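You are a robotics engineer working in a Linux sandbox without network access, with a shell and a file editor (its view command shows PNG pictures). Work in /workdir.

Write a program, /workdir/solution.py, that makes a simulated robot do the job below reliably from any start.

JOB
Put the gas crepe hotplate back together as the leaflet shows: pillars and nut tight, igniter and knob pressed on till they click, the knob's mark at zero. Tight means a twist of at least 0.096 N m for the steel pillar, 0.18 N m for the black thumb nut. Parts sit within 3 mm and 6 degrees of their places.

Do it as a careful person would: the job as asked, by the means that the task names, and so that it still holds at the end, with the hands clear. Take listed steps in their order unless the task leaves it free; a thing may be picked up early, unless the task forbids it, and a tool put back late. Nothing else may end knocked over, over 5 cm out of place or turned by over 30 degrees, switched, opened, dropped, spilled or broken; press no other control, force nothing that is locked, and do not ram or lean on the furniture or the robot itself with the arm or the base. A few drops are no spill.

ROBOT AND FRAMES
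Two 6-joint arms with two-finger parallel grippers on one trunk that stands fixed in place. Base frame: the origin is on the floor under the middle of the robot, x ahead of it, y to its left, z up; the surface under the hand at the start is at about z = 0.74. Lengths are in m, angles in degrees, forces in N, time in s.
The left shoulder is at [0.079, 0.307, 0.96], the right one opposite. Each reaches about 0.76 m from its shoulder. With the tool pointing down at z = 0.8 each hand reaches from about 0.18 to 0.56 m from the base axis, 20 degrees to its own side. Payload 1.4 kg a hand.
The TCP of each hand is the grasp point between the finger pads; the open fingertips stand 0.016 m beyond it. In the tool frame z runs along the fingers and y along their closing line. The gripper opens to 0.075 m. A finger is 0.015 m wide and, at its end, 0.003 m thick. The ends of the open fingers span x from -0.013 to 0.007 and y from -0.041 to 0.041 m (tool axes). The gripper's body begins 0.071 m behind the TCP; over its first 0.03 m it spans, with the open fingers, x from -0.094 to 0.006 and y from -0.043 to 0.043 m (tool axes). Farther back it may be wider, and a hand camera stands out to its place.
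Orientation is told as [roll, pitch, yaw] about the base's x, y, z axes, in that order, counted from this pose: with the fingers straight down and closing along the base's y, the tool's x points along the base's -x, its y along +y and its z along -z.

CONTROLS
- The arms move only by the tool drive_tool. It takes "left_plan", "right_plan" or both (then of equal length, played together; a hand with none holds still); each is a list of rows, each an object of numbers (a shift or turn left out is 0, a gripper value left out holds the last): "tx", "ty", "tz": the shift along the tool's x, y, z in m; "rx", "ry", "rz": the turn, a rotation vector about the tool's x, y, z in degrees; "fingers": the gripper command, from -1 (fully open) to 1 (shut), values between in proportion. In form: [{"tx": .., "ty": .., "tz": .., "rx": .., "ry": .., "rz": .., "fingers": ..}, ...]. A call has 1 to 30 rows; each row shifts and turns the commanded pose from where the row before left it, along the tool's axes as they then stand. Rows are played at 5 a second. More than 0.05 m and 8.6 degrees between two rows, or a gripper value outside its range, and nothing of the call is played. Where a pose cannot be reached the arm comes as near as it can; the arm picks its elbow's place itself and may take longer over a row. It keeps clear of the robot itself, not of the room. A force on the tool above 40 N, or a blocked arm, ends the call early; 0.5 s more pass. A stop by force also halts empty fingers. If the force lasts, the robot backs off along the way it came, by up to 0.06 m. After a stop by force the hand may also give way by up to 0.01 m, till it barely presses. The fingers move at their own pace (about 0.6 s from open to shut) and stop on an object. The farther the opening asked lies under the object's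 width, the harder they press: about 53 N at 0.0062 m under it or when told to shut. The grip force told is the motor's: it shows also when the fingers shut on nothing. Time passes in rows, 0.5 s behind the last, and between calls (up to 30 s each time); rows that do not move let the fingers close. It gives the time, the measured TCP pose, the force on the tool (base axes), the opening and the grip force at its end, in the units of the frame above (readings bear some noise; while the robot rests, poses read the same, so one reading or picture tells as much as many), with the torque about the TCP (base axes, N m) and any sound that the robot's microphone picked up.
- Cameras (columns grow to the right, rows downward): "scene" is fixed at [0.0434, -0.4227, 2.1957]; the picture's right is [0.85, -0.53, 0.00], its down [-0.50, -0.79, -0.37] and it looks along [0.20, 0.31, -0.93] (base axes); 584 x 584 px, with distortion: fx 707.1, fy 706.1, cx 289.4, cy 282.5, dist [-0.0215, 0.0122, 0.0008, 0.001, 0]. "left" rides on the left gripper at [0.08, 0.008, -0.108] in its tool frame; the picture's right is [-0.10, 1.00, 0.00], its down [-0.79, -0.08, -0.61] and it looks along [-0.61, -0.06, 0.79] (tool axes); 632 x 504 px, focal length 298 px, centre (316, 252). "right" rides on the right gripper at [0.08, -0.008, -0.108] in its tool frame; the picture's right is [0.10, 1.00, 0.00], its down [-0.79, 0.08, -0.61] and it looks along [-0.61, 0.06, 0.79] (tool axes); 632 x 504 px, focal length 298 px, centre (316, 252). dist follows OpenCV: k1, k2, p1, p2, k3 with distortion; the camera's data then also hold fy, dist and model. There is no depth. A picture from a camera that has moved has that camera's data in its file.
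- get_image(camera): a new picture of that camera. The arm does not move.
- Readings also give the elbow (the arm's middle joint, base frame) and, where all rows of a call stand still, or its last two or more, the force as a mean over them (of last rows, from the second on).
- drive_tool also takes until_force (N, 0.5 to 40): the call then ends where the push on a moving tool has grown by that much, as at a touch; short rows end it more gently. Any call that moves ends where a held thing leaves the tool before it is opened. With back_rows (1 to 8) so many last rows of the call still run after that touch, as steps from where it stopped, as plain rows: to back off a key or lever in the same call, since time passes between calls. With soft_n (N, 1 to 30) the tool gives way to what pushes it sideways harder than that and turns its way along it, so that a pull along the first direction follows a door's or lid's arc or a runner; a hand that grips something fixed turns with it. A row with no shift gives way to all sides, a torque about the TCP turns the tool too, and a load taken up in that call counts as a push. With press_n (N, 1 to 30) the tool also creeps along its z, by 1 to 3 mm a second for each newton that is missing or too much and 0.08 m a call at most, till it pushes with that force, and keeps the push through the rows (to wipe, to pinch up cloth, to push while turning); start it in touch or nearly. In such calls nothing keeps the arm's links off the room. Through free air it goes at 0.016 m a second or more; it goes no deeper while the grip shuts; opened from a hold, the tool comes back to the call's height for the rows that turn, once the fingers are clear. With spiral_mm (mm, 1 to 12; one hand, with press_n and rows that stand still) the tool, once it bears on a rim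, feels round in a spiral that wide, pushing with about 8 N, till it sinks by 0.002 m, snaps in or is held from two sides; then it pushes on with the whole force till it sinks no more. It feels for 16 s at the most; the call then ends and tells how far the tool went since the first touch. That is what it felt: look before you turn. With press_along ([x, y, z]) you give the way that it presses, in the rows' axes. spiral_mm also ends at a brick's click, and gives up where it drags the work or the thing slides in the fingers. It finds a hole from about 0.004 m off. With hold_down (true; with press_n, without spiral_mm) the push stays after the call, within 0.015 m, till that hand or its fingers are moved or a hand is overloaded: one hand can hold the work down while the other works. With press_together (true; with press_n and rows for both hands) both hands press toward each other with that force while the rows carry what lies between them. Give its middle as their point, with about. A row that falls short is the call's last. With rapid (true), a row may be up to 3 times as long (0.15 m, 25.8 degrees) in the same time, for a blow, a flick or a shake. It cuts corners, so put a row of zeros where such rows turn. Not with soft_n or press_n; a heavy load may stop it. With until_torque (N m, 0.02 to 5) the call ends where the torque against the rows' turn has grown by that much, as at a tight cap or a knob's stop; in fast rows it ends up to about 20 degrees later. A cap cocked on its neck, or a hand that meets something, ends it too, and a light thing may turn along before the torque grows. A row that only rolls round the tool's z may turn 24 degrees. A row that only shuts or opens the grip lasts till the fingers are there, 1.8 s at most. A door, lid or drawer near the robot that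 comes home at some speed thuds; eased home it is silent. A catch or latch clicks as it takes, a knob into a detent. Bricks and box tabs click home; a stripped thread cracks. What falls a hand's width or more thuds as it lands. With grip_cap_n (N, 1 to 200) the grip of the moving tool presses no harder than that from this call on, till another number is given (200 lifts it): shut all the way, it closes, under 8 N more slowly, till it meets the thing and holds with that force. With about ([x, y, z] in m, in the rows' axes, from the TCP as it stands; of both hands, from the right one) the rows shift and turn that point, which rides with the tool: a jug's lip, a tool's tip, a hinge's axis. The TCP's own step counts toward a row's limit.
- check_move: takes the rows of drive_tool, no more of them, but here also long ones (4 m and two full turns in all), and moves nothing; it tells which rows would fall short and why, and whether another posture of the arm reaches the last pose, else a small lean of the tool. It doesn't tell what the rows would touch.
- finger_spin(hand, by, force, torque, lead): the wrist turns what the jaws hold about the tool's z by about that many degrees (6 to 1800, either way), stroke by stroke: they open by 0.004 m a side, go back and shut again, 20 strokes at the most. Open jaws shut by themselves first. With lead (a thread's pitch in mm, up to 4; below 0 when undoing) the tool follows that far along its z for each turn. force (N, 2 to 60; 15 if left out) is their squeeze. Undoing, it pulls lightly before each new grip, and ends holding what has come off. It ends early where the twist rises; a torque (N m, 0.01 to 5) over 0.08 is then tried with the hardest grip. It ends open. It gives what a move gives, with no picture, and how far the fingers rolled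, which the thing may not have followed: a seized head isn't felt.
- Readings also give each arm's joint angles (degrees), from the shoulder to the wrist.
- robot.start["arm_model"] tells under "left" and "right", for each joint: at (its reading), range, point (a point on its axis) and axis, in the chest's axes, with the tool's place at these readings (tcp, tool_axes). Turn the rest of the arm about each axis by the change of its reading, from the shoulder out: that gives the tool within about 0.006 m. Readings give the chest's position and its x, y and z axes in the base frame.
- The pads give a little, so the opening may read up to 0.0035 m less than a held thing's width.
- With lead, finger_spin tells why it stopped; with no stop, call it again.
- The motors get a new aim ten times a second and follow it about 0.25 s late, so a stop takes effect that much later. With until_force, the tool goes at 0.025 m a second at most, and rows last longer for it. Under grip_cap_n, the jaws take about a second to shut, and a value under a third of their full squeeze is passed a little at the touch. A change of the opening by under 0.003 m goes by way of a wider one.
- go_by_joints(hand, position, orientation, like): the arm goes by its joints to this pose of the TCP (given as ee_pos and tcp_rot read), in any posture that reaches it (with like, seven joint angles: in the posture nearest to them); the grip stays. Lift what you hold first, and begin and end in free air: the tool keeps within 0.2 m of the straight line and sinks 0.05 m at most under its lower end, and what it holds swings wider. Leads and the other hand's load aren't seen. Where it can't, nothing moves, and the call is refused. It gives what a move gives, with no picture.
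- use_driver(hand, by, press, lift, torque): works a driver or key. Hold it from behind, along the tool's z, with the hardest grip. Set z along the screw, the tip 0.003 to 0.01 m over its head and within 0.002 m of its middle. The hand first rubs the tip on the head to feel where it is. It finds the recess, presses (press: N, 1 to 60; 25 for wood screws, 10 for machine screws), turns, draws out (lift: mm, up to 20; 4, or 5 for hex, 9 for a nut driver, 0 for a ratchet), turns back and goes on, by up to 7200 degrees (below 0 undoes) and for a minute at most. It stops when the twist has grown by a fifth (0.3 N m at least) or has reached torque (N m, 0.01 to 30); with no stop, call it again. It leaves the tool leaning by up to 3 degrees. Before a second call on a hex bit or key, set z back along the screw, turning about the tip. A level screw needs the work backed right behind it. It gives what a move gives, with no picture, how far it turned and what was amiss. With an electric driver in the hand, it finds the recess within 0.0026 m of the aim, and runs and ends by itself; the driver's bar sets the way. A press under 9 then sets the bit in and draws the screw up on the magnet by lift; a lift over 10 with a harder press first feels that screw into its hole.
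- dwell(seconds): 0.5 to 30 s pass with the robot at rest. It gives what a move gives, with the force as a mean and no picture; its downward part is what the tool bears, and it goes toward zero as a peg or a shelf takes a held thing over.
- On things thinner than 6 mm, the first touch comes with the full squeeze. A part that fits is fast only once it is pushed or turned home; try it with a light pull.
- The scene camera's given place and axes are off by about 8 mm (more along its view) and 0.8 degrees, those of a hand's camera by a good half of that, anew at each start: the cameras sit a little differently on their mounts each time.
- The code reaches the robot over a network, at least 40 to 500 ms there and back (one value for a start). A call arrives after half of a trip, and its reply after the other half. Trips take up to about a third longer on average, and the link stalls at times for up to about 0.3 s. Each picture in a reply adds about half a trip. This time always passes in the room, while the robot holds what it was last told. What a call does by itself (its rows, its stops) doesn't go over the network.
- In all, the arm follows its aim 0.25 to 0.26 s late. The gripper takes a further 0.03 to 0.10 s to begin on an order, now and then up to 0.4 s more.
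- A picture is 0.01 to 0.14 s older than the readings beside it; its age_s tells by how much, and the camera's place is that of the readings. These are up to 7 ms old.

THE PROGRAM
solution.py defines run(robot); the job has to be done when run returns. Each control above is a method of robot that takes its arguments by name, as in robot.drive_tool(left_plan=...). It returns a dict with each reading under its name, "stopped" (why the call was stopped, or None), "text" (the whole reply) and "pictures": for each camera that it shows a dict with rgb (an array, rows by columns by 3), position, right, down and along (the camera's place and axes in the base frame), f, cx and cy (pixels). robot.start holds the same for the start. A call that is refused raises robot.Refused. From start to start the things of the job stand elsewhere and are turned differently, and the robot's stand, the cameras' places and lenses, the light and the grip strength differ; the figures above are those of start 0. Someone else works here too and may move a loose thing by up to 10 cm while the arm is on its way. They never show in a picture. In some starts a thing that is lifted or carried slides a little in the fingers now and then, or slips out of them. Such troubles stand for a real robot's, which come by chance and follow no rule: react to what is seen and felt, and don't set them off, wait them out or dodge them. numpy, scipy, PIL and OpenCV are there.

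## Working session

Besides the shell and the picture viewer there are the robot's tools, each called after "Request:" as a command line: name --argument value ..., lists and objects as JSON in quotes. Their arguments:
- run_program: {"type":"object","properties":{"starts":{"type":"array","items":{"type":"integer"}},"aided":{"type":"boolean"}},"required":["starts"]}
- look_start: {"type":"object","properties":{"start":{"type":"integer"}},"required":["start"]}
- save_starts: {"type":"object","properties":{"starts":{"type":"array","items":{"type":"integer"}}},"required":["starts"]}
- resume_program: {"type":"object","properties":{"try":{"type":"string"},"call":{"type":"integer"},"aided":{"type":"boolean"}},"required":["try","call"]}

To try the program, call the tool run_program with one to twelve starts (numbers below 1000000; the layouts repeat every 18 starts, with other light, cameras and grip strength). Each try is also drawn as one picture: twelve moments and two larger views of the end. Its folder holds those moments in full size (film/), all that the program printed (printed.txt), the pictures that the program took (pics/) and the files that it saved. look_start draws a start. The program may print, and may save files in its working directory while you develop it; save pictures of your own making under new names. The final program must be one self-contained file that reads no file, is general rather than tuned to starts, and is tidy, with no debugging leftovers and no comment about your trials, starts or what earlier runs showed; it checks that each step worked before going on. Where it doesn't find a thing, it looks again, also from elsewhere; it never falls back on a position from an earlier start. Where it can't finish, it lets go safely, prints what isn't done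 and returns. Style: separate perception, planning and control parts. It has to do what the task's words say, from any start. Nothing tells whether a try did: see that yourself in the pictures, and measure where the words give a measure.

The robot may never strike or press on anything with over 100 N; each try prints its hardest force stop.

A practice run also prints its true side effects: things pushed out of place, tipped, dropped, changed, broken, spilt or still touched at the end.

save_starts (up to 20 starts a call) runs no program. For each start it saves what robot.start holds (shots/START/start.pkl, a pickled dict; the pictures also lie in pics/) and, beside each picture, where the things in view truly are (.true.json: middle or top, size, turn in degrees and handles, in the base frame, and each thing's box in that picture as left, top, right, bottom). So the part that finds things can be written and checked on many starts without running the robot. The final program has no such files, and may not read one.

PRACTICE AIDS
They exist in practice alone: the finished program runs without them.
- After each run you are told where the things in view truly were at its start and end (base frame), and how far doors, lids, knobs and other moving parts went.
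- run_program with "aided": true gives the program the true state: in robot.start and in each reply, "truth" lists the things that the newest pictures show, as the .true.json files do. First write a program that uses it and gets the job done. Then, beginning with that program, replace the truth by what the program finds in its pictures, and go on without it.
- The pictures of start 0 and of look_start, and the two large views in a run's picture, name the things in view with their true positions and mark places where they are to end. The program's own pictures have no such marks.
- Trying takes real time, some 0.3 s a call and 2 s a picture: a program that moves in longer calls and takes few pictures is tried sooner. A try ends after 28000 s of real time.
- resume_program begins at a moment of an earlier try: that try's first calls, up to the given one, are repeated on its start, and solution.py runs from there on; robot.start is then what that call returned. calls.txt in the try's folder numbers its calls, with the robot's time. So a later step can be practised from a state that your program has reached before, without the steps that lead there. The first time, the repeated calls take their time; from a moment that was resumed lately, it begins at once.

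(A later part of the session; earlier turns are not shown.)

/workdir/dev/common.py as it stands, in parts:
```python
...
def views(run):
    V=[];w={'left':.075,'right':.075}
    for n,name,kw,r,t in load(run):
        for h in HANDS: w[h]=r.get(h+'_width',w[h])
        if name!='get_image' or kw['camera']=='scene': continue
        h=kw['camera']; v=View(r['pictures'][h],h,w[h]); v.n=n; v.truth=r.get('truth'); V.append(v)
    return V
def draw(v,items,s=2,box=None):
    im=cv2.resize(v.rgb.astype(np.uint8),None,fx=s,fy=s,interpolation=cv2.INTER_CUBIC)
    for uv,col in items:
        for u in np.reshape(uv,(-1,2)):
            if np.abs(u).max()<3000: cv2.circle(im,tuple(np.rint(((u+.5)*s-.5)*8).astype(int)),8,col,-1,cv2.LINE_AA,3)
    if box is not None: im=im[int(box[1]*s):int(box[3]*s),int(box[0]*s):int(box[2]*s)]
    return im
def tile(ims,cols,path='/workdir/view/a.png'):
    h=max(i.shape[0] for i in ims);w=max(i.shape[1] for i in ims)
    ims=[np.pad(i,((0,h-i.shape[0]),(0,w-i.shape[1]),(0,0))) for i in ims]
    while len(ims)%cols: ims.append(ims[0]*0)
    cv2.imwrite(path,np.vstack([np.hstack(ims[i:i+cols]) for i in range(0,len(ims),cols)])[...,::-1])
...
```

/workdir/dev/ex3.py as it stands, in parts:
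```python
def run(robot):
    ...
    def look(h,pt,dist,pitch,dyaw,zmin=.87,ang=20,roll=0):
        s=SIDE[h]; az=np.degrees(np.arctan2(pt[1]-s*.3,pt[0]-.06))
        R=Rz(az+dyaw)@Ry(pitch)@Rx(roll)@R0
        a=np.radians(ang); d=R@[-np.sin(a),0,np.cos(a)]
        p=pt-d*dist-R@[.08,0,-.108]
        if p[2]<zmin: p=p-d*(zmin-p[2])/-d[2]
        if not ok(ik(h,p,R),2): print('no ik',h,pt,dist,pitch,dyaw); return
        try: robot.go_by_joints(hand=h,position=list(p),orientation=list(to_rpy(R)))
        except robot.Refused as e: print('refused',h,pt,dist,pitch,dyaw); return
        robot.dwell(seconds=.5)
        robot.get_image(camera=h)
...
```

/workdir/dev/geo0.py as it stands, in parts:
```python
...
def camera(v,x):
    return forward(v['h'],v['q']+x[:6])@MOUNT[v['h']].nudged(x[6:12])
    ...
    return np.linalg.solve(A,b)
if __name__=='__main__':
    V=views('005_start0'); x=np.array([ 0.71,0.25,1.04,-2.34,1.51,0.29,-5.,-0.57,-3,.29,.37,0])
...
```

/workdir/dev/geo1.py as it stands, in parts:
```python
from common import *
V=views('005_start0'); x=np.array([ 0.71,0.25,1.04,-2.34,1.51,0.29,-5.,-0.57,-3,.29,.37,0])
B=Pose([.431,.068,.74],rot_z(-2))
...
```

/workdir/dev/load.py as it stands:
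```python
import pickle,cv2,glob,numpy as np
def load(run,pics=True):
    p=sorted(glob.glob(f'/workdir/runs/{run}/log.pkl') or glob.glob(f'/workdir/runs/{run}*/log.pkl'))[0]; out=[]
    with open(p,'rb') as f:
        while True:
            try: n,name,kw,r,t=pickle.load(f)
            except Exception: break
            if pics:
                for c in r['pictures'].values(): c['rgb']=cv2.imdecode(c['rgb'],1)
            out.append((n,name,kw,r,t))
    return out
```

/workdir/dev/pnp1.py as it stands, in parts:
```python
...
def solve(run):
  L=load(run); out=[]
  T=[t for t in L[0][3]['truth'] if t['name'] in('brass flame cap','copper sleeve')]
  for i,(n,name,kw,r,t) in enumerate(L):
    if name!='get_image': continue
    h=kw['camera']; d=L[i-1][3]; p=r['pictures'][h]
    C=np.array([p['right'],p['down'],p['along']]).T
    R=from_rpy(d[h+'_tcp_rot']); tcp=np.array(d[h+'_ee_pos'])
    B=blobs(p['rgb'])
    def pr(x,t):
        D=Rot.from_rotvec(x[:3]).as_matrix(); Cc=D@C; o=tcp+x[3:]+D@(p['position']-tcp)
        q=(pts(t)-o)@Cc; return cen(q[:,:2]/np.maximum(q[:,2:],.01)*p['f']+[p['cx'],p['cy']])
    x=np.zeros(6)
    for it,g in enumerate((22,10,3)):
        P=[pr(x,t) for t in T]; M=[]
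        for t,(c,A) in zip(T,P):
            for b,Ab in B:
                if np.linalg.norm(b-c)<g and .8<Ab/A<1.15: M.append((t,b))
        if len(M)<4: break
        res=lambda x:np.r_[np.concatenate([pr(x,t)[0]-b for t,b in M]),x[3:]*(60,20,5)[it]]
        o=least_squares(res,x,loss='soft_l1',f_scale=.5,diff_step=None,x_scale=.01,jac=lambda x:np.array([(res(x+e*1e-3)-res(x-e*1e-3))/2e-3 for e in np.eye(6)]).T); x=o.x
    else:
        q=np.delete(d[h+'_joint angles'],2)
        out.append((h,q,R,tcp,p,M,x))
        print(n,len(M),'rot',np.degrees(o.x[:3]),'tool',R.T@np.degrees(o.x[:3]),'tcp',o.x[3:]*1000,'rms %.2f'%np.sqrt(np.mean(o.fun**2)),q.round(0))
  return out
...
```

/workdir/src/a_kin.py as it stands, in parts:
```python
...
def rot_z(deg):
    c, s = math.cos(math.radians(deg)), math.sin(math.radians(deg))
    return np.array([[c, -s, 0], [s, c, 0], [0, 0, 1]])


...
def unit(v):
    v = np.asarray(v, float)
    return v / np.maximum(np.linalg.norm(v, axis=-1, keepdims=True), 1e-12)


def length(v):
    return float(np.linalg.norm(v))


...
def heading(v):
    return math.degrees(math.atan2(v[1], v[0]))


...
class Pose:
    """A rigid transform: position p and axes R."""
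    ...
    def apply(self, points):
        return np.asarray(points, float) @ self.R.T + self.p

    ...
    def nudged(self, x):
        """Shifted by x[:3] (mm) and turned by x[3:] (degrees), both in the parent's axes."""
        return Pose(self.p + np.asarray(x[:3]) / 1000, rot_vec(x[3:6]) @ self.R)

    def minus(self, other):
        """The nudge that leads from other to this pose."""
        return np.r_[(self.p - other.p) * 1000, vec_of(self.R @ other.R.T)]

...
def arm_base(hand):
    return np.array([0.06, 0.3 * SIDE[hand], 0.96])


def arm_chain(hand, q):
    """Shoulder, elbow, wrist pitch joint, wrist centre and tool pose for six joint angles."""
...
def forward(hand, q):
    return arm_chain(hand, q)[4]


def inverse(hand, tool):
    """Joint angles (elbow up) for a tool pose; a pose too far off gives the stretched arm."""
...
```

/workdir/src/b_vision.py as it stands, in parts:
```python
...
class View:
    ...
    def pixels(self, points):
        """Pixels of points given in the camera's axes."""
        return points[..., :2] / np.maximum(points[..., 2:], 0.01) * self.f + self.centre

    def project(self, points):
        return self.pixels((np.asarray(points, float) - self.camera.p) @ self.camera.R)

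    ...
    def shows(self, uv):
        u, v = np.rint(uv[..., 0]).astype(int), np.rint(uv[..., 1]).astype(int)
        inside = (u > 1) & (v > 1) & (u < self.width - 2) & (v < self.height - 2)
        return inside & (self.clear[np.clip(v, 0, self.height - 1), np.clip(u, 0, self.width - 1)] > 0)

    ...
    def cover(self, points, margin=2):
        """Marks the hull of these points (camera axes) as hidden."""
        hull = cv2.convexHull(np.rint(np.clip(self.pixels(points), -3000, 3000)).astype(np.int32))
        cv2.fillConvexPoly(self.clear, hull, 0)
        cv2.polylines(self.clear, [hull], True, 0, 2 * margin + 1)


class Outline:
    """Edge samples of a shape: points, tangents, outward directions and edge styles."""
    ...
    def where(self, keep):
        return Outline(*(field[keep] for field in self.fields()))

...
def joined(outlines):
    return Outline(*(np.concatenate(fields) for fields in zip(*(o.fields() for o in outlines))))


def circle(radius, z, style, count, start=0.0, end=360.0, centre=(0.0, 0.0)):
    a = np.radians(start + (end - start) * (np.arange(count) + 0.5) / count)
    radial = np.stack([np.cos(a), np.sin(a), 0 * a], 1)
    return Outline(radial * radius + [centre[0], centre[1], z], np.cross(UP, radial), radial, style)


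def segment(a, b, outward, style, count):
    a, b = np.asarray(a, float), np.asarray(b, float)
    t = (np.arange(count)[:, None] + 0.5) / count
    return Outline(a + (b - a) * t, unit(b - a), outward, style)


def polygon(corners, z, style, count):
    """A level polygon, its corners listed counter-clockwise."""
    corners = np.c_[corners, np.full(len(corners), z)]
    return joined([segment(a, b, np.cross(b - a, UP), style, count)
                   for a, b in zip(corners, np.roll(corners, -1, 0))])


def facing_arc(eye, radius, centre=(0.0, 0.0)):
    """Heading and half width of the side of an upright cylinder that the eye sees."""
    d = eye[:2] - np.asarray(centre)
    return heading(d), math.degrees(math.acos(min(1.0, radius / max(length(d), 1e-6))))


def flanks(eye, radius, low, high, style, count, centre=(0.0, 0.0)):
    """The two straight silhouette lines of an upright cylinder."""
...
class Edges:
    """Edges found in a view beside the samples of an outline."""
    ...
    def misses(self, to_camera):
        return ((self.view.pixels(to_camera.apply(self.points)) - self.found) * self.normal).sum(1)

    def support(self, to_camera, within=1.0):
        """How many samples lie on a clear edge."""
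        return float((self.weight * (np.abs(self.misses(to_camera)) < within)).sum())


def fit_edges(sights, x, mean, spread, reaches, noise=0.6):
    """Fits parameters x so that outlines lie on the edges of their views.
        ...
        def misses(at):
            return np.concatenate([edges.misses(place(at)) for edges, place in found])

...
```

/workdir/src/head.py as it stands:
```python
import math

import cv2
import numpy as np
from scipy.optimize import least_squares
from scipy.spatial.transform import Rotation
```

View /workdir/view/a.png

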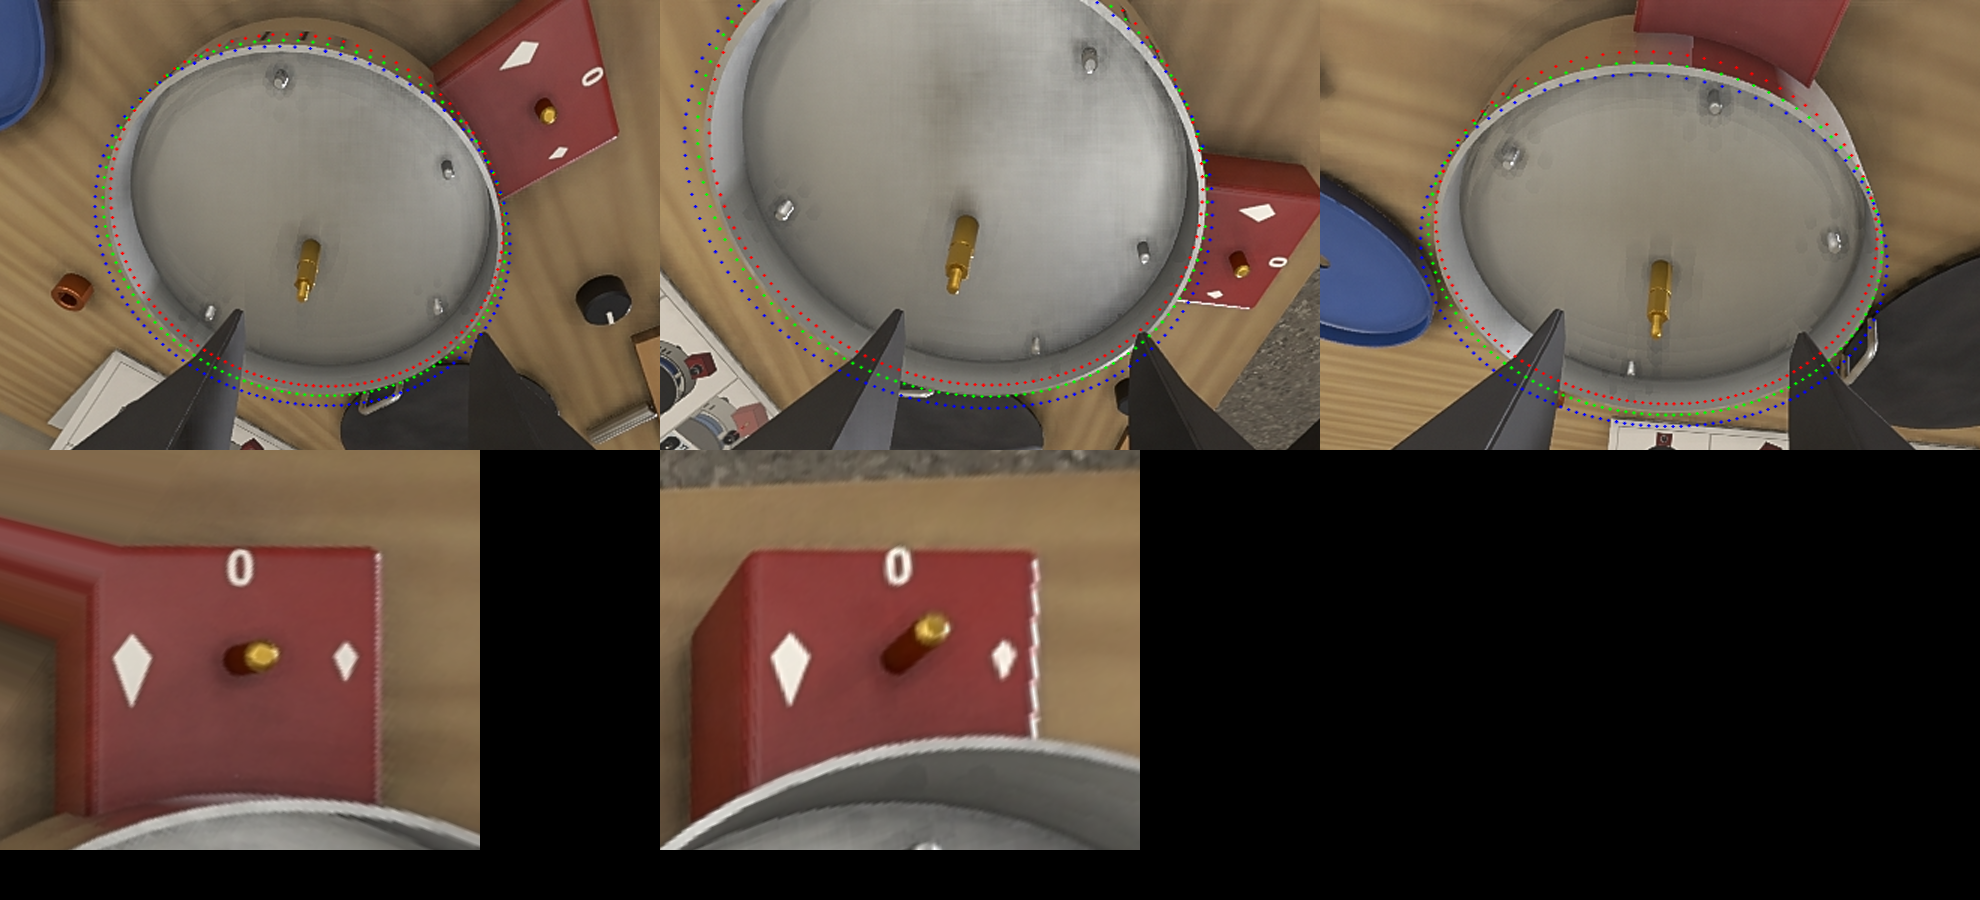

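```bash
cd /workdir/dev && cat > geo2.py <<'EOF'
from common import *
import pickle
from scipy.sparse import lil_matrix
G=dict(zr=68,zb=43,front=175.5,hw=36.5,sp=148,spr=4,spz=56,k1a=154,k1m=147,k1b=136,k1y=27,k1w=5,k2a=152,k2m=148,k2b=142,k2y=27,k2w=3.2,zx=170.5,za=4.5,zw=3.3,pr=6.5,zf=40,tr=3,ri=113,ptop=94)
K=list(G)
def gripper(v):
    T=MOUNT[v.hand].inv()
    for s in (-1,1):
        y=v.opening/2
        v.cover(T.apply([[x,s*(y+d),z] for x,d,z in ((.008,0,.017),(.008,.003,.017),(-.013,0,.017),(-.013,.003,.017),(.008,.027,-.071),(.008,0,-.071),(-.094,0,-.071),(-.094,.027,-.071))]),14)
    v.clear[335:]=0
def outline(g,eye):
    g={k:x/1000 for k,x in g.items()}
    o=[circle(.116,g['zr'],HUE_EDGE,120)]
    f,w,z=-g['front'],g['hw'],g['zb']
    o.append(polygon([(-g['k1a'],-g['k1y']),(-g['k1m'],-g['k1y']-g['k1w']),(-g['k1b'],-g['k1y']),(-g['k1m'],-g['k1y']+g['k1w'])],z,BRIGHT_EDGE,3))
    o.append(polygon([(-g['k2a'],g['k2y']),(-g['k2m'],g['k2y']-g['k2w']),(-g['k2b'],g['k2y']),(-g['k2m'],g['k2y']+g['k2w'])],z,BRIGHT_EDGE,2))
    c=circle(1,0,BRIGHT_EDGE,10); o.append(Outline(c.points*[g['za'],g['zw'],1]+[-g['zx'],0,z],c.tangents*[g['za'],g['zw'],1]*200,c.outward,BRIGHT_EDGE))
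    if eye[0]>f: o.append(segment((f,-w+.004,z),(f,w-.004,z),(-1,0,0),RED_EDGE,12))
    for s in (-1,1):
        if eye[1]*s<w-.005: o.append(segment((f+.004,s*w,z),(-.13,s*w,z),(0,s,0),RED_EDGE,10))
    if np.hypot(*eye[:2])>.03:
        o.append(flanks(eye,g['pr'],g['zf']+.003,g['zf']+.018,BRASS_EDGE,5))
        t,h=facing_arc(eye,.006)
        o.append(circle(g['pr'],g['zf'],BRASS_EDGE,5,t-60,t+60))
        o.append(flanks(eye,g['tr'],.087,.092,BRASS_EDGE,2))
        o.append(circle(g['tr']-.0003,g['ptop'],BRASS_EDGE,4,t+120,t+240))
    t,h=facing_arc(eye,.004,(-.148,0))
    o.append(flanks(eye,g['spr'],.05,.054,(0,1,-1,1),2,(-g['sp'],0)))
    o.append(circle(g['spr'],g['spz'],(0,1,-1,1),5,t+110,t+250,(-g['sp'],0)))
    t=heading(eye[:2]); o.append(circle(g['ri'],g['zf'],(1,0,0,1),24,t+125,t+235))
    return joined(o)
def hide(o,eye):
    P=o.points; t=(.068-P[:,2])/(eye[2]-P[:,2]); r=np.hypot(*(P+(eye-P)*t[:,None])[:,:2].T); r0=np.hypot(*P[:,:2].T)
    return (P[:,2]>.06)|np.where(r0<.115,r<.11,r>.119)
def score(v,o,cam_from):
    e=Edges(v,o,cam_from,2); return e.support(cam_from,1.2)
if __name__=='__main__':
  S=[]
  for run,B in (('005_start0',Pose([.431,.068,.74],rot_z(-2))),('005_start7',Pose([.448,.075,.74],rot_z(0)))):
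    V=views(run); cal={h:np.zeros(6) for h in HANDS}
    for v in V:
        gripper(v); T=v.camera.inv()@B
        if v.shows(v.pixels(T.apply(circle(.116,.068,ANY_EDGE,60).points))).mean()<.5 or length(T.p)>.42: continue
        tcp=B.inv()@v.camera@MOUNT[v.hand].inv()
        place=lambda x:(tcp.nudged(x)@MOUNT[v.hand]).inv()
        ol=lambda eye:(lambda o:o.where(hide(o,eye)))(outline(G,eye))
        best=None; rng=np.random.default_rng(0)
        for k in range(25):
            x,I,ag,n=fit_edges([(v,ol,place)],rng.normal(size=6)*[4,4,4,2,2,2]*(k>0),np.zeros(6),[8,8,8,3,3,3],(20,14,10,7,5,3,2,2))
            if best is None or ag>best[0]: best=(ag,n,x)
            if ag/n>.75: break
        print(run,v.n,v.hand,'%.0f/%d'%best[:2],best[2].round(1),k)
        if best[0]/best[1]>.55: S.append([run,v,place(best[2]).inv()])
  g=np.array([G[k] for k in K],float)
  for it in range(3):
    E=[]
    for run,v,cam in S:
        o=outline(dict(zip(K,g)),cam.p); vis=hide(o,cam.p); e=Edges(v,o.where(vis),cam.inv(),2); e.idx=np.flatnonzero(vis)[e.kept]; E.append(e)
    def rv(i,gg,x):
        run,v,cam=S[i]; e=E[i]; P=outline(dict(zip(K,gg)),cam.p).points[e.idx]
        return ((v.pixels(cam.nudged(x).inv().apply(P))-e.found)*e.normal).sum(1)*np.sqrt(e.weight)
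    for sub in range(4):
        n=len(K)+6*len(S); H=np.eye(n)*1e-3; b=np.zeros(n); rr=[]
        for i in range(len(S)):
            z=np.r_[g,np.zeros(6)]; r=rv(i,g,z[-6:]); J=np.stack([(rv(i,(z+d)[:-6],(z+d)[-6:])-r)/1e-3 for d in np.eye(len(z))*1e-3],1)
            w=1/(1+(r/.5)**2)**2; ix=np.r_[:len(K),len(K)+6*i+np.arange(6)]; H[np.ix_(ix,ix)]+=J.T@(J*w[:,None]); b[ix]+=J.T@(w*r); rr+=list(r[E[i].weight>.5])
        H[K.index('ptop'),K.index('ptop')]+=1e5
        d=-np.linalg.solve(H,b); g+=d[:len(K)]
        for i in range(len(S)): S[i][2]=S[i][2].nudged(d[len(K)+6*i:][:6])
    print('mad',np.median(np.abs(rr))*1.48,{k:round(float(x),2) for k,x in zip(K,g)})
  pickle.dump(([(run,v.n,v.hand,v.q,cam.p,cam.R) for run,v,cam in S],dict(zip(K,g))),open('/tmp/geo2.pkl','wb'))
EOF
time python3 geo2.py
```

```text
005_start0 3 left 120/188 [-3.8  1.  -0.2 -0.7 -0.4 -0.7] 24
005_start0 6 left 105/135 [-4.9  0.3 -0.3 -0.7  0.2 -1.7] 0
005_start0 9 left 143/192 [ 0.   3.8 -0.2 -0.8 -0.9 -0.2] 24
005_start0 12 left 101/143 [ 6.2  3.1 -0.6 -0.8  0.2 -1.1] 24
005_start0 15 left 107/137 [-3.5 -1.8  1.9 -1.5 -0.3 -2.9] 0
005_start0 18 left 116/175 [-5.   1.8 -1.   0.2 -0.8  0.8] 24
005_start0 21 left 79/104 [ 0.6  6.6 -0.3 -0.4 -0.5 -0.4] 0
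005_start0 24 left 79/137 [-0.3  0.6 -0.8 -1.5  0.1 -0.7] 24
005_start0 27 left 83/115 [-5.2 -0.2 -1.1 -0.5  0.1  0. ] 24
005_start0 47 right 128/195 [ 2.3  8.2 -2.5 -0.7 -2.2 -0.8] 24
005_start0 50 right 132/181 [ 2.7  7.6 -2.2 -0.8 -2.3 -1. ] 24
005_start0 53 right 108/132 [ 4.4  4.3 -2.7 -0.6 -1.9 -0.6] 0
005_start0 56 right 116/198 [ 1.2  7.2  0.4 -0.6 -1.8 -2.7] 24
005_start0 59 right 86/109 [ 4.5  3.1 -1.7 -0.6 -1.9  0.2] 0
005_start7 3 left 121/181 [-3.7 -0.9 -6.6 -0.1 -2.   3.8] 24
005_start7 6 left 101/131 [-4.2 -3.2 -6.5 -0.9 -1.9  2. ] 0
005_start7 9 left 127/193 [-1.5 -0.2 -6.6  0.5 -2.1  4.1] 24
005_start7 12 left 108/150 [ 3.1  0.4 -5.6  0.2 -2.5  2.8] 24
005_start7 15 left 98/126 [-3.7 -3.  -7.2 -0.1 -1.8 -2.9] 0
005_start7 18 left 112/164 [-2.8 -3.9 -4.4 -1.  -1.2  5.2] 24
005_start7 21 left 74/97 [-0.2 -0.2 -6.5  0.4 -1.6  0. ] 0
005_start7 24 left 88/138 [-3.7 -2.2 -8.8  0.2 -2.4  3. ] 24
005_start7 27 left 91/114 [-3.6 -1.4 -6.5 -1.  -1.8 -0.1] 0
005_start7 47 right 126/190 [  4.4   6.7 -17.3  -1.2  -1.2  -2.6] 24
005_start7 50 right 128/179 [ -2.    6.3 -15.1  -1.8  -0.   -2.3] 24
005_start7 53 right 105/129 [ 12.5   1.2 -15.4  -1.3  -1.1  -1.7] 0
005_start7 56 right 113/189 [  5.2   9.2 -12.3  -1.    0.   -3.4] 24
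005_start7 59 right 82/104 [ 12.5   0.7 -14.3  -1.1  -0.9  -0.1] 0
mad 0.21059571792575446 {'zr': 70.28, 'zb': 43.18, 'front': 175.87, 'hw': 36.36, 'sp': 148.45, 'spr': 3.42, 'spz': 56.17, 'k1a': 155.03, 'k1m': 148.69, 'k1b': 135.69, 'k1y': 27.14, 'k1w': 4.94, 'k2a': 153.57, 'k2m': 149.26, 'k2b': 142.46, 'k2y': 26.75, 'k2w': 2.86, 'zx': 171.43, 'za': 4.46, 'zw': 3.12, 'pr': 6.03, 'zf': 40.65, 'tr': 2.73, 'ri': 112.27, 'ptop': 94.0}
mad 0.20157508966866663 {'zr': 70.54, 'zb': 40.97, 'front': 177.25, 'hw': 36.2, 'sp': 149.64, 'spr': 3.31, 'spz': 53.88, 'k1a': 156.63, 'k1m': 150.19, 'k1b': 136.3, 'k1y': 27.33, 'k1w': 4.91, 'k2a': 155.31, 'k2m': 150.85, 'k2b': 143.29, 'k2y': 26.99, 'k2w': 2.84, 'zx': 173.15, 'za': 4.69, 'zw': 3.19, 'pr': 6.02, 'zf': 40.83, 'tr': 2.75, 'ri': 110.91, 'ptop': 94.0}
mad 0.192646060589262 {'zr': 70.57, 'zb': 40.57, 'front': 177.66, 'hw': 36.08, 'sp': 149.83, 'spr': 3.34, 'spz': 53.62, 'k1a': 156.74, 'k1m': 150.53, 'k1b': 136.72, 'k1y': 27.32, 'k1w': 4.97, 'k2a': 155.33, 'k2m': 151.21, 'k2b': 143.58, 'k2y': 27.09, 'k2w': 2.96, 'zx': 173.57, 'za': 4.71, 'zw': 3.28, 'pr': 6.02, 'zf': 40.84, 'tr': 2.74, 'ri': 110.15, 'ptop': 94.0}
real	1m32.970s
user	1m26.705s
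sys	0m1.241s
```

```bash
cd /workdir/dev && cat > geo3.py <<'EOF'
from geo2 import *
D,G=pickle.load(open('/tmp/geo2.pkl','rb')); K=list(G)
VV={run:{v.n:v for v in views(run)} for run in ('005_start0','005_start7')}
S=[]
for run,n,h,q,p,R in D:
    v=VV[run][n]; gripper(v); S.append([run,v,Pose(p,R)])
groups=sorted({(s[0],s[1].hand) for s in S})
g=np.array([G[k] for k in K],float)
def tool(v,x,mode):
    q=v.q; dq=x[:6].copy()
    if 'sag' in mode:
        sh,el,kn,wr,t=arm_chain(v.hand,q); c=(wr+t.p)/2; a=unit((sh-arm_base(v.hand)))
        dq[1]+=x[12]*((c-sh)@a-.35)/.1*.1; dq[2]+=x[13]*((c-el)@a-.25)/.1*.1; dq[3]+=x[14]*((c-kn)@a)/.1*.1
    return forward(v.hand,q+dq)
for mode in ('plain','sag','sag f','sag f geo'):
    B0={'005_start0':Pose([.431,.068,.74],rot_z(-2)),'005_start7':Pose([.448,.075,.74],rot_z(0))}
    NP=18; X=np.zeros(NP*4+6+len(K))
    def unpack(X,s):
        run,v,cam=s; x=X[groups.index((run,v.hand))*NP:][:NP]; b=X[NP*4+3*(run[-1]=='7'):][:3]
        B=B0[run].nudged([b[0],b[1],0,0,0,b[2]])
        return B.inv()@tool(v,x,mode)@MOUNT[v.hand].nudged(x[6:12]),x
    E=[]
    for run,v,cam in S:
        o=outline(G,cam.p); vis=hide(o,cam.p); e=Edges(v,o.where(vis),cam.inv(),2); e.idx=np.flatnonzero(vis)[e.kept]
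        e.weight=e.weight*(np.abs(e.misses(cam.inv()))<.7); E.append(e)
    def res(X,split=False):
        r=[]
        gg=dict(zip(K,g+X[-len(K):]))
        for s,e in zip(S,E):
            cam,x=unpack(X,s); v=s[1]
            P=outline(gg,s[2].p).points[e.idx] if 'geo' in mode else e.points
            uv=v.pixels(cam.inv().apply(P))
            if 'f' in mode.split(): uv=(uv-v.centre)*(1+x[15]/300)+v.centre+x[16:18]
            r.append(((uv-e.found)*e.normal).sum(1)*np.sqrt(e.weight))
        if split: return r
        pw=np.r_[np.tile([.1]*6+[.05]*3+[.5]*3+[.2]*3+[.1,1,1],4),[.1]*6,[.5]*len(K)]
        return np.r_[np.concatenate(r),X*pw]
    o=least_squares(res,X,max_nfev=8); X=o.x
    print(mode,'rms',np.sqrt(np.mean(np.concatenate(res(X,True))**2)))
    for i,gr in enumerate(groups): print(gr,X[i*NP:(i+1)*NP].round(2))
    print(X[NP*4:NP*4+6].round(2))
    d=np.array([(unpack(X,s)[0]@MOUNT[s[1].hand].inv()).minus(s[2]@MOUNT[s[1].hand].inv()) for s in S]); print('tcp dev std',d.std(0).round(2))
    if 'geo' in mode: print({k:round(float(x),2) for k,x in zip(K,g+X[-len(K):])})
EOF
time python3 geo3.py
```

```text
plain rms 0.7263176932750941
('005_start0', 'left') [-0.94  0.1   0.09 -0.9  -1.24 -2.67  5.26  0.39 -4.86  0.04  0.16  0.11  0.    0.   -0.   -0.    0.    0.  ]
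('005_start0', 'right') [ 0.44 -0.04  0.45 -1.83  1.17 -0.33 -5.    0.61 -1.01  0.56  0.54 -0.01  0.    0.   -0.   -0.   -0.    0.  ]
('005_start7', 'left') [ 1.21  0.13 -0.13 -2.03  0.98  2.3   4.23  1.09  2.25 -0.48  0.56 -0.11 -0.   -0.   -0.    0.    0.   -0.  ]
('005_start7', 'right') [-0.85 -0.23  1.04  0.06  1.67  0.86 -6.98  3.95 11.97 -0.15 -0.19 -0.04 -0.   -0.    0.    0.    0.    0.  ]
[ 2.14  1.71 -0.1   3.5  -7.56 -0.98]
tcp dev std [0.51 0.89 0.45 0.21 0.18 1.08]
sag rms 0.6601326505296247
('005_start0', 'left') [-1.38 -0.21 -0.09 -0.68 -1.26 -2.57  5.36  0.61 -2.48  0.09  0.22  0.1   1.66 -0.57  5.45  0.   -0.   -0.  ]
('005_start0', 'right') [ 0.56  0.46 -0.7  -1.45  1.4  -0.6  -5.5   0.09  0.49  0.37  0.74 -0.02 -1.12  6.11  0.98  0.   -0.    0.  ]
('005_start7', 'left') [ 1.48 -0.01 -0.5  -1.75  0.94  2.49  4.43  1.22  4.39 -0.48  0.59 -0.12  1.22 -1.04  5.95 -0.   -0.    0.  ]
('005_start7', 'right') [-0.92 -1.35  1.77  0.01  1.83  0.84 -6.76  3.39 14.75 -0.28  0.02 -0.03  2.45  1.95  0.33 -0.   -0.   -0.  ]
[  4.41   4.13   0.43   3.26 -10.1   -1.05]
tcp dev std [0.49 0.85 0.39 0.22 0.16 1.08]
sag f rms 0.640724510648299
('005_start0', 'left') [-1.59 -0.27 -0.05 -0.68 -1.29 -2.64  5.72  0.13 -2.75  0.19  0.22  0.11  1.74  0.15  4.71  0.92 -1.35  0.11]
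('005_start0', 'right') [ 0.62  1.17 -1.03 -1.58  1.47 -0.66 -7.35 -0.02 -0.43  0.37  1.27 -0.02 -2.71  6.92 -1.81 -2.03  0.02 -3.09]
('005_start7', 'left') [ 1.44 -0.08 -0.4  -1.8   0.92  2.45  4.39  0.82  4.44 -0.42  0.73 -0.11  1.35 -0.47  5.2   0.19 -1.06 -0.73]
('005_start7', 'right') [-0.89 -1.4   1.81 -0.03  1.84  0.82 -7.08  3.52 14.86 -0.29  0.4  -0.04  2.42  3.03 -0.67  0.61  0.4  -1.68]
[ 5.15  5.34  0.59  3.25 -9.84 -1.02]
tcp dev std [0.7  0.93 1.06 0.2  0.28 1.08]
sag f geo rms 0.6363236295478226
('005_start0', 'left') [-1.49 -0.27 -0.02 -0.74 -1.27 -2.65  5.77  0.13 -2.51  0.21  0.23  0.11  1.68  0.43  4.68  0.98 -1.45  0.12]
('005_start0', 'right') [ 0.6   0.94 -0.79 -1.62  1.48 -0.72 -6.88 -0.09  0.11  0.36  1.22 -0.02 -2.4   6.97 -2.04 -1.61 -0.03 -2.82]
('005_start7', 'left') [ 1.55 -0.07 -0.38 -1.86  0.93  2.45  4.46  0.81  4.61 -0.42  0.74 -0.11  1.23 -0.03  4.97  0.32 -1.15 -0.77]
('005_start7', 'right') [-0.92 -1.69  2.1  -0.08  1.85  0.76 -6.54  3.42 15.53 -0.31  0.34 -0.03  2.84  2.83 -0.74  1.11  0.36 -1.36]
[  4.9    4.66   0.56   2.96 -10.66  -1.06]
tcp dev std [0.67 0.94 0.98 0.2  0.27 1.07]
{'zr': 70.24, 'zb': 39.87, 'front': 177.83, 'hw': 35.99, 'sp': 149.84, 'spr': 3.29, 'spz': 53.08, 'k1a': 156.64, 'k1m': 150.41, 'k1b': 136.64, 'k1y': 27.34, 'k1w': 5.0, 'k2a': 155.18, 'k2m': 151.09, 'k2b': 143.52, 'k2y': 27.31, 'k2w': 2.99, 'zx': 173.46, 'za': 4.67, 'zw': 3.32, 'pr': 6.0, 'zf': 40.5, 'tr': 2.7, 'ri': 110.23, 'ptop': 93.73}
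real	2m32.351s
user	2m29.156s
sys	0m1.348s
```

```bash
cd /workdir/dev && cat > geo4.py <<'EOF'
from common import *
import pickle
np.set_printoptions(precision=2,suppress=True,linewidth=170)
D,G=pickle.load(open('/tmp/geo2.pkl','rb'))
prevq={}
for run in ('005_start0','005_start7'):
    hist={h:[] for h in HANDS}
    for n,name,kw,r,t in load(run,False):
        if name in('start','go_by_joints'):
            for h in HANDS:
                if name=='start' or kw['hand']==h: hist[h].append(np.delete(r[h+'_joint angles'],2))
        if name=='get_image': h=kw['camera']; prevq[run,n]=hist[h][-1]-hist[h][-2]
groups=sorted({(d[0],d[2]) for d in D})
B0={'005_start0':Pose([.431,.068,.74],rot_z(-2)),'005_start7':Pose([.448,.075,.74],rot_z(0))}
NP=18
def res(X,show=False):
    r=[]
    for run,n,h,q,p,R in D:
        x=X[groups.index((run,h))*NP:][:NP]; b=X[NP*4+3*(run[-1]=='7'):][:3]
        B=B0[run].nudged([b[0],b[1],0,0,0,b[2]])
        true=B@Pose(p,R)@MOUNT[h].nudged(x[6:12]).inv()
        qq=q+x[:6]+x[12:18]*np.tanh(prevq[run,n]/1.)
        d=forward(h,qq).minus(true); r.append(d*[1,1,1,4,4,4])
        if show: print(run[-1],h,n,(inverse(h,true)-qq),d,prevq[run,n].round())
    return np.r_[np.ravel(r),X*np.r_[np.tile([.1]*6+[.05]*3+[.5]*3+[.2]*6,4),[.1]*6]]
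o=least_squares(res,np.zeros(NP*4+6)); X=o.x
for i,gr in enumerate(groups): print(gr,X[i*NP:(i+1)*NP].round(2))
print(X[-6:]); res(X,True); print(o.fun[:len(D)*6].reshape(-1,6).std(0)/[1,1,1,4,4,4])
EOF
python3 geo4.py
```

```text
('005_start0', 'left') [-0.82  0.13  0.08 -1.1  -0.89 -2.22  4.82  0.74 -4.99  0.07  0.29  0.11  0.01 -0.   -0.01 -0.05  0.07  0.03]
('005_start0', 'right') [ 0.68  0.49 -0.07 -1.66  2.1  -0.05 -5.25 -0.25 -2.18 -0.01  0.61  0.01  0.1  -0.14 -0.09  0.1   0.25  0.11]
('005_start7', 'left') [ 1.07  0.37 -0.33 -2.36  1.18  1.76  3.04  2.75  1.8  -0.08  0.66  0.48 -0.34 -0.04 -0.   -0.03 -0.19 -0.61]
('005_start7', 'right') [-0.98  0.43  0.37 -0.09  2.01  0.61 -7.15  2.8  10.04 -0.56 -0.   -0.04 -0.03 -0.12 -0.12 -0.09  0.08 -0.24]
[ 3.46  1.69 -0.02  6.87 -7.75 -1.09]
0 left 3 [ 0.16 -0.14  0.12 -0.1   0.08 -0.09] [ 0.47  0.51 -0.31 -0.02  0.15  0.23] [ 56.  14. -10. -13.  -1.  22.]
0 left 6 [-0.21 -0.12  0.18 -0.13 -0.24 -0.7 ] [-0.15 -1.23  0.03  0.04 -0.09  0.52] [ 4.  2.  5. -8. 10. 43.]
0 left 9 [ 0.09 -0.17  0.19 -0.11  0.   -0.08] [ 0.54  0.31 -0.25  0.04  0.11  0.16] [ -8.   0.   0.  -0. -20. -86.]
0 left 12 [-0.14  0.3  -0.35  0.3  -0.17 -0.15] [-0.45 -0.35  0.66 -0.03 -0.29  0.02] [ 10.  15. -15.  10.  10. -25.]
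0 left 15 [ 0.06  0.02 -0.22  0.15 -0.04 -0.54] [ 0.13  0.35 -0.8   0.06  0.04  0.61] [-12.   1.  -2.   1.   0. 132.]
0 left 18 [-0.2  -0.08  0.03  0.03 -0.05 -0.03] [-0.47 -1.03 -0.25  0.04  0.01 -0.15] [  5. -35.  54. -54.   0. -64.]
0 left 21 [ 0.05  0.28 -0.56  0.51  0.15  0.11] [-0.16  0.14 -0.31 -0.21 -0.16 -0.09] [ -5.  36. -56.  41.  -7. -30.]
0 left 24 [ 0.02 -0.02  0.21 -0.36 -0.08 -0.12] [-0.1   0.44  0.94  0.18  0.06  0.13] [15. -3.  8. 13.  7. 30.]
0 left 27 [ 0.13  0.23 -0.3   0.41  0.36  1.63] [ 0.21  0.97  0.3   0.08 -0.07 -1.5 ] [ -7.  -9.  12. -24.  12.  37.]
0 right 47 [ 0.11 -0.12  0.09 -0.01  0.04  0.21] [ 0.89 -0.44 -0.52 -0.04  0.02  0.1 ] [ 35.  33. -41.  -2.   0. -13.]
0 right 50 [-0.03  0.25 -0.43  0.25  0.04  0.01] [-0.64 -0.08  0.06  0.09 -0.03  0.05] [ -4.   0.   8.  -9. -10. -42.]
0 right 53 [-0.03  0.   -0.03  0.1  -0.03 -0.05] [ 0.03  0.36 -0.09  0.05 -0.07 -0.02] [ 7.  0. -1.  0. 20. 84.]
0 right 56 [ 0.05 -0.08  0.15 -0.15  0.02 -0.14] [ 0.3  -0.03  0.03  0.01  0.12 -0.16] [ -4. -22.  49. -50. -10. -42.]
0 right 59 [-0.06  0.05  0.03 -0.13 -0.01 -0.01] [-0.57  0.1   0.51 -0.04  0.02  0.05] [  1.  26. -46.  39.  12.  36.]
7 left 3 [ 0.16 -0.31  0.44 -0.21  0.1   0.37] [ 1.42  0.35  0.04  0.03  0.09 -0.22] [  2.   6.  -2. -14.  -0. -31.]
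7 left 6 [ 0.41 -0.04  0.12  0.1   0.34  1.96] [ 1.67  2.39  0.27  0.22  0.1  -1.54] [ 4.  2.  5. -8. 10. 43.]
7 left 9 [-0.25 -0.03  0.08 -0.16 -0.03  0.44] [-0.76 -1.22  0.11  0.13 -0.02 -0.68] [ -8.   0.   0.  -0. -20. -86.]
7 left 12 [ 0.11  0.28 -0.46  0.27  0.11  0.17] [-0.23  0.89 -0.06 -0.14  0.   -0.06] [ 10.  15. -16.  11.  10. -26.]
7 left 15 [-0.18  0.8  -1.52  1.03 -0.02 -2.37] [-1.42 -1.64 -0.72 -0.23 -0.27  2.19] [-12.   1.  -2.   1.  -0. 132.]
7 left 18 [ 0.26  0.18 -0.05 -0.07  0.23  0.65] [ 0.54  1.46  0.68  0.15 -0.15 -0.4 ] [  5. -35.  56. -56.   0. -64.]
7 left 21 [-0.2   0.62 -1.11  0.95 -0.57 -1.6 ] [-1.43 -0.46  0.02 -0.02 -0.31  1.49] [ -5.  38. -59.  44.  -7. -30.]
7 left 24 [ 0.34 -0.24  0.33 -0.23  0.48  1.6 ] [ 1.62  1.34 -0.16 -0.32  0.49 -1.22] [13. -4. 10. 13.  7. 30.]
7 left 27 [-0.59 -0.43  0.75 -0.81 -0.63 -1.29] [-1.32 -3.21  0.09  0.29  0.05  0.8 ] [ -6.  -9.  12. -24.  12.  37.]
7 right 47 [ 0.14 -0.15  0.2  -0.1   0.19  0.29] [ 0.7  -0.42 -0.3   0.06  0.14  0.18] [ 14.  30. -41.   1.   0. -32.]
7 right 50 [-0.01  0.15 -0.29  0.19  0.05  0.1 ] [-0.22 -0.02 -0.14  0.06 -0.02  0.12] [ -3.   0.  10. -10. -10. -42.]
7 right 53 [ 0.04  0.11 -0.17  0.21  0.2   0.49] [0.01 0.05 0.17 0.11 0.06 0.47] [ 6. -0.  0. -0. 20. 84.]
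7 right 56 [-0.07 -0.05  0.1  -0.1  -0.19 -0.34] [-0.17  0.27 -0.04 -0.01  0.06 -0.31] [ -4. -25.  54. -53. -10. -42.]
7 right 59 [-0.1  -0.05  0.15 -0.24 -0.3  -0.54] [-0.35  0.16  0.31 -0.1  -0.1  -0.48] [  1.  28. -52.  42.  12.  36.]
[0.79 1.04 0.39 0.13 0.16 0.75]
```

```bash
cd /workdir/dev && cat > geo5.py <<'EOF'
from geo2 import *
np.set_printoptions(precision=2,suppress=True,linewidth=170)
D,G=pickle.load(open('/tmp/geo2.pkl','rb'))
G.update(zr=70,zb=40,front=177.9,hw=36,sp=150,spz=53.2,zf=40.4,ri=110.2)
VV={run:{v.n:v for v in views(run)} for run in ('005_start0','005_start7')}
out=[];ims=[]
for run,n,h,q,p,R in D:
    v=VV[run][n]; gripper(v); tcp=Pose(p,R)@MOUNT[h].inv()
    place=lambda x:(tcp.nudged(x)@MOUNT[h]).inv()
    ol=lambda eye:(lambda o:o.where(hide(o,eye)))(outline(G,eye))
    x,I,ag,nn=fit_edges([(v,ol,place)],np.zeros(6),np.zeros(6),[20,20,20,5,5,5],(3,2,2,1.5),noise=.3)
    print(run[-1],h,n,int(ag),nn,x,np.sqrt(np.diag(np.linalg.inv(I+np.eye(6)*.01))))
    t=tcp.nudged(x); out.append((run,n,h,q,t.p,t.R,I))
    if run[-1]=='7' and n in(6,15,21,24,27,12):
        v.camera=t@MOUNT[h]; ims.append(draw(v,[(v.project(ol(v.camera.p).points),(0,255,0))],1,(0,0,632,340)))
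pickle.dump(out,open('/tmp/geo5.pkl','wb')); tile(ims,3)
EOF
python3 geo5.py
```

```text
0 left 3 160 189 [-0.01 -0.06 -0.58  0.02 -0.01 -0.  ] [0.21 0.28 0.19 0.09 0.08 0.04]
0 left 6 114 135 [-0.02  0.11 -0.49 -0.01  0.01 -0.06] [0.1  0.24 0.19 0.09 0.06 0.09]
0 left 9 174 192 [ 0.11  0.05 -0.46 -0.01  0.04 -0.03] [0.15 0.14 0.1  0.07 0.05 0.05]
0 left 12 127 143 [-0.01 -0.23 -0.49  0.1   0.01 -0.05] [0.13 0.17 0.06 0.08 0.05 0.05]
0 left 15 120 136 [-0.03  0.01 -0.58 -0.01 -0.02  0.02] [0.15 0.17 0.13 0.08 0.09 0.06]
0 left 18 138 173 [ 0.27  0.51 -0.6   0.02 -0.02 -0.38] [0.08 0.13 0.09 0.05 0.04 0.05]
0 left 21 95 103 [ 0.06 -0.25 -0.4   0.1   0.01  0.02] [3.3  4.05 0.1  0.08 0.06 8.53]
0 left 24 111 137 [ 0.02 -0.03 -0.54  0.02  0.01  0.01] [0.09 0.21 0.19 0.13 0.06 0.04]
0 left 27 95 115 [ 0.01  0.01 -0.54 -0.    0.01 -0.  ] [0.58 5.51 0.1  0.06 0.08 8.33]
0 right 47 166 196 [-0.02 -0.02 -0.58  0.01 -0.01 -0.  ] [0.22 0.22 0.17 0.08 0.08 0.04]
0 right 50 155 178 [ 0.08 -0.02 -0.5  -0.    0.03  0.03] [0.14 0.18 0.11 0.08 0.05 0.04]
0 right 53 117 132 [ 0.01 -0.06 -0.52  0.    0.01  0.04] [0.1  0.21 0.16 0.08 0.06 0.1 ]
0 right 56 151 199 [-0.02 -0.01 -0.55  0.02 -0.03  0.  ] [0.09 0.09 0.07 0.04 0.04 0.04]
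0 right 59 91 109 [ 0.17  0.05 -0.44 -0.02  0.09  0.  ] [0.67 4.26 0.09 0.06 0.08 9.02]
7 left 3 162 181 [ 0.03  0.02 -0.51  0.    0.01 -0.02] [0.19 0.26 0.19 0.09 0.07 0.04]
7 left 6 109 132 [ 0.01 -0.08 -0.57  0.02 -0.    0.03] [0.1  0.22 0.18 0.09 0.07 0.09]
7 left 9 164 194 [ 0.09  0.09 -0.47 -0.02  0.04 -0.05] [0.14 0.15 0.1  0.07 0.05 0.04]
7 left 12 139 150 [ 0.08 -0.23 -0.46  0.11  0.05 -0.05] [0.12 0.17 0.06 0.08 0.05 0.04]
7 left 15 109 126 [ 0.03 -0.03 -0.52  0.    0.01  0.05] [0.13 0.15 0.12 0.07 0.08 0.11]
7 left 18 120 165 [ 0.01  0.03 -0.54  0.   -0.   -0.04] [0.08 0.15 0.1  0.04 0.04 0.07]
7 left 21 91 98 [ 0.07 -0.37 -0.43  0.16  0.01  0.02] [2.41 4.1  0.1  0.08 0.06 8.8 ]
7 left 24 117 137 [-0.01  0.01 -0.61  0.   -0.01 -0.01] [0.07 0.17 0.17 0.12 0.06 0.04]
7 left 27 100 113 [ 0.06  0.01 -0.5  -0.01  0.03  0.  ] [0.54 5.23 0.09 0.05 0.06 8.5 ]
7 right 47 157 190 [-0.01 -0.01 -0.5   0.    0.    0.  ] [0.2  0.22 0.15 0.08 0.07 0.04]
7 right 50 158 180 [ 0.08 -0.01 -0.48 -0.    0.04  0.04] [0.12 0.13 0.1  0.07 0.04 0.04]
7 right 53 114 129 [-0.03 -0.04 -0.54 -0.   -0.02  0.04] [0.08 0.19 0.14 0.08 0.06 0.11]
7 right 56 145 190 [ 0.03 -0.02 -0.57  0.01 -0.    0.02] [0.07 0.08 0.06 0.04 0.03 0.04]
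7 right 59 90 104 [ 0.08  0.05 -0.46 -0.03  0.03  0.  ] [0.65 3.1  0.08 0.06 0.07 9.49]
```

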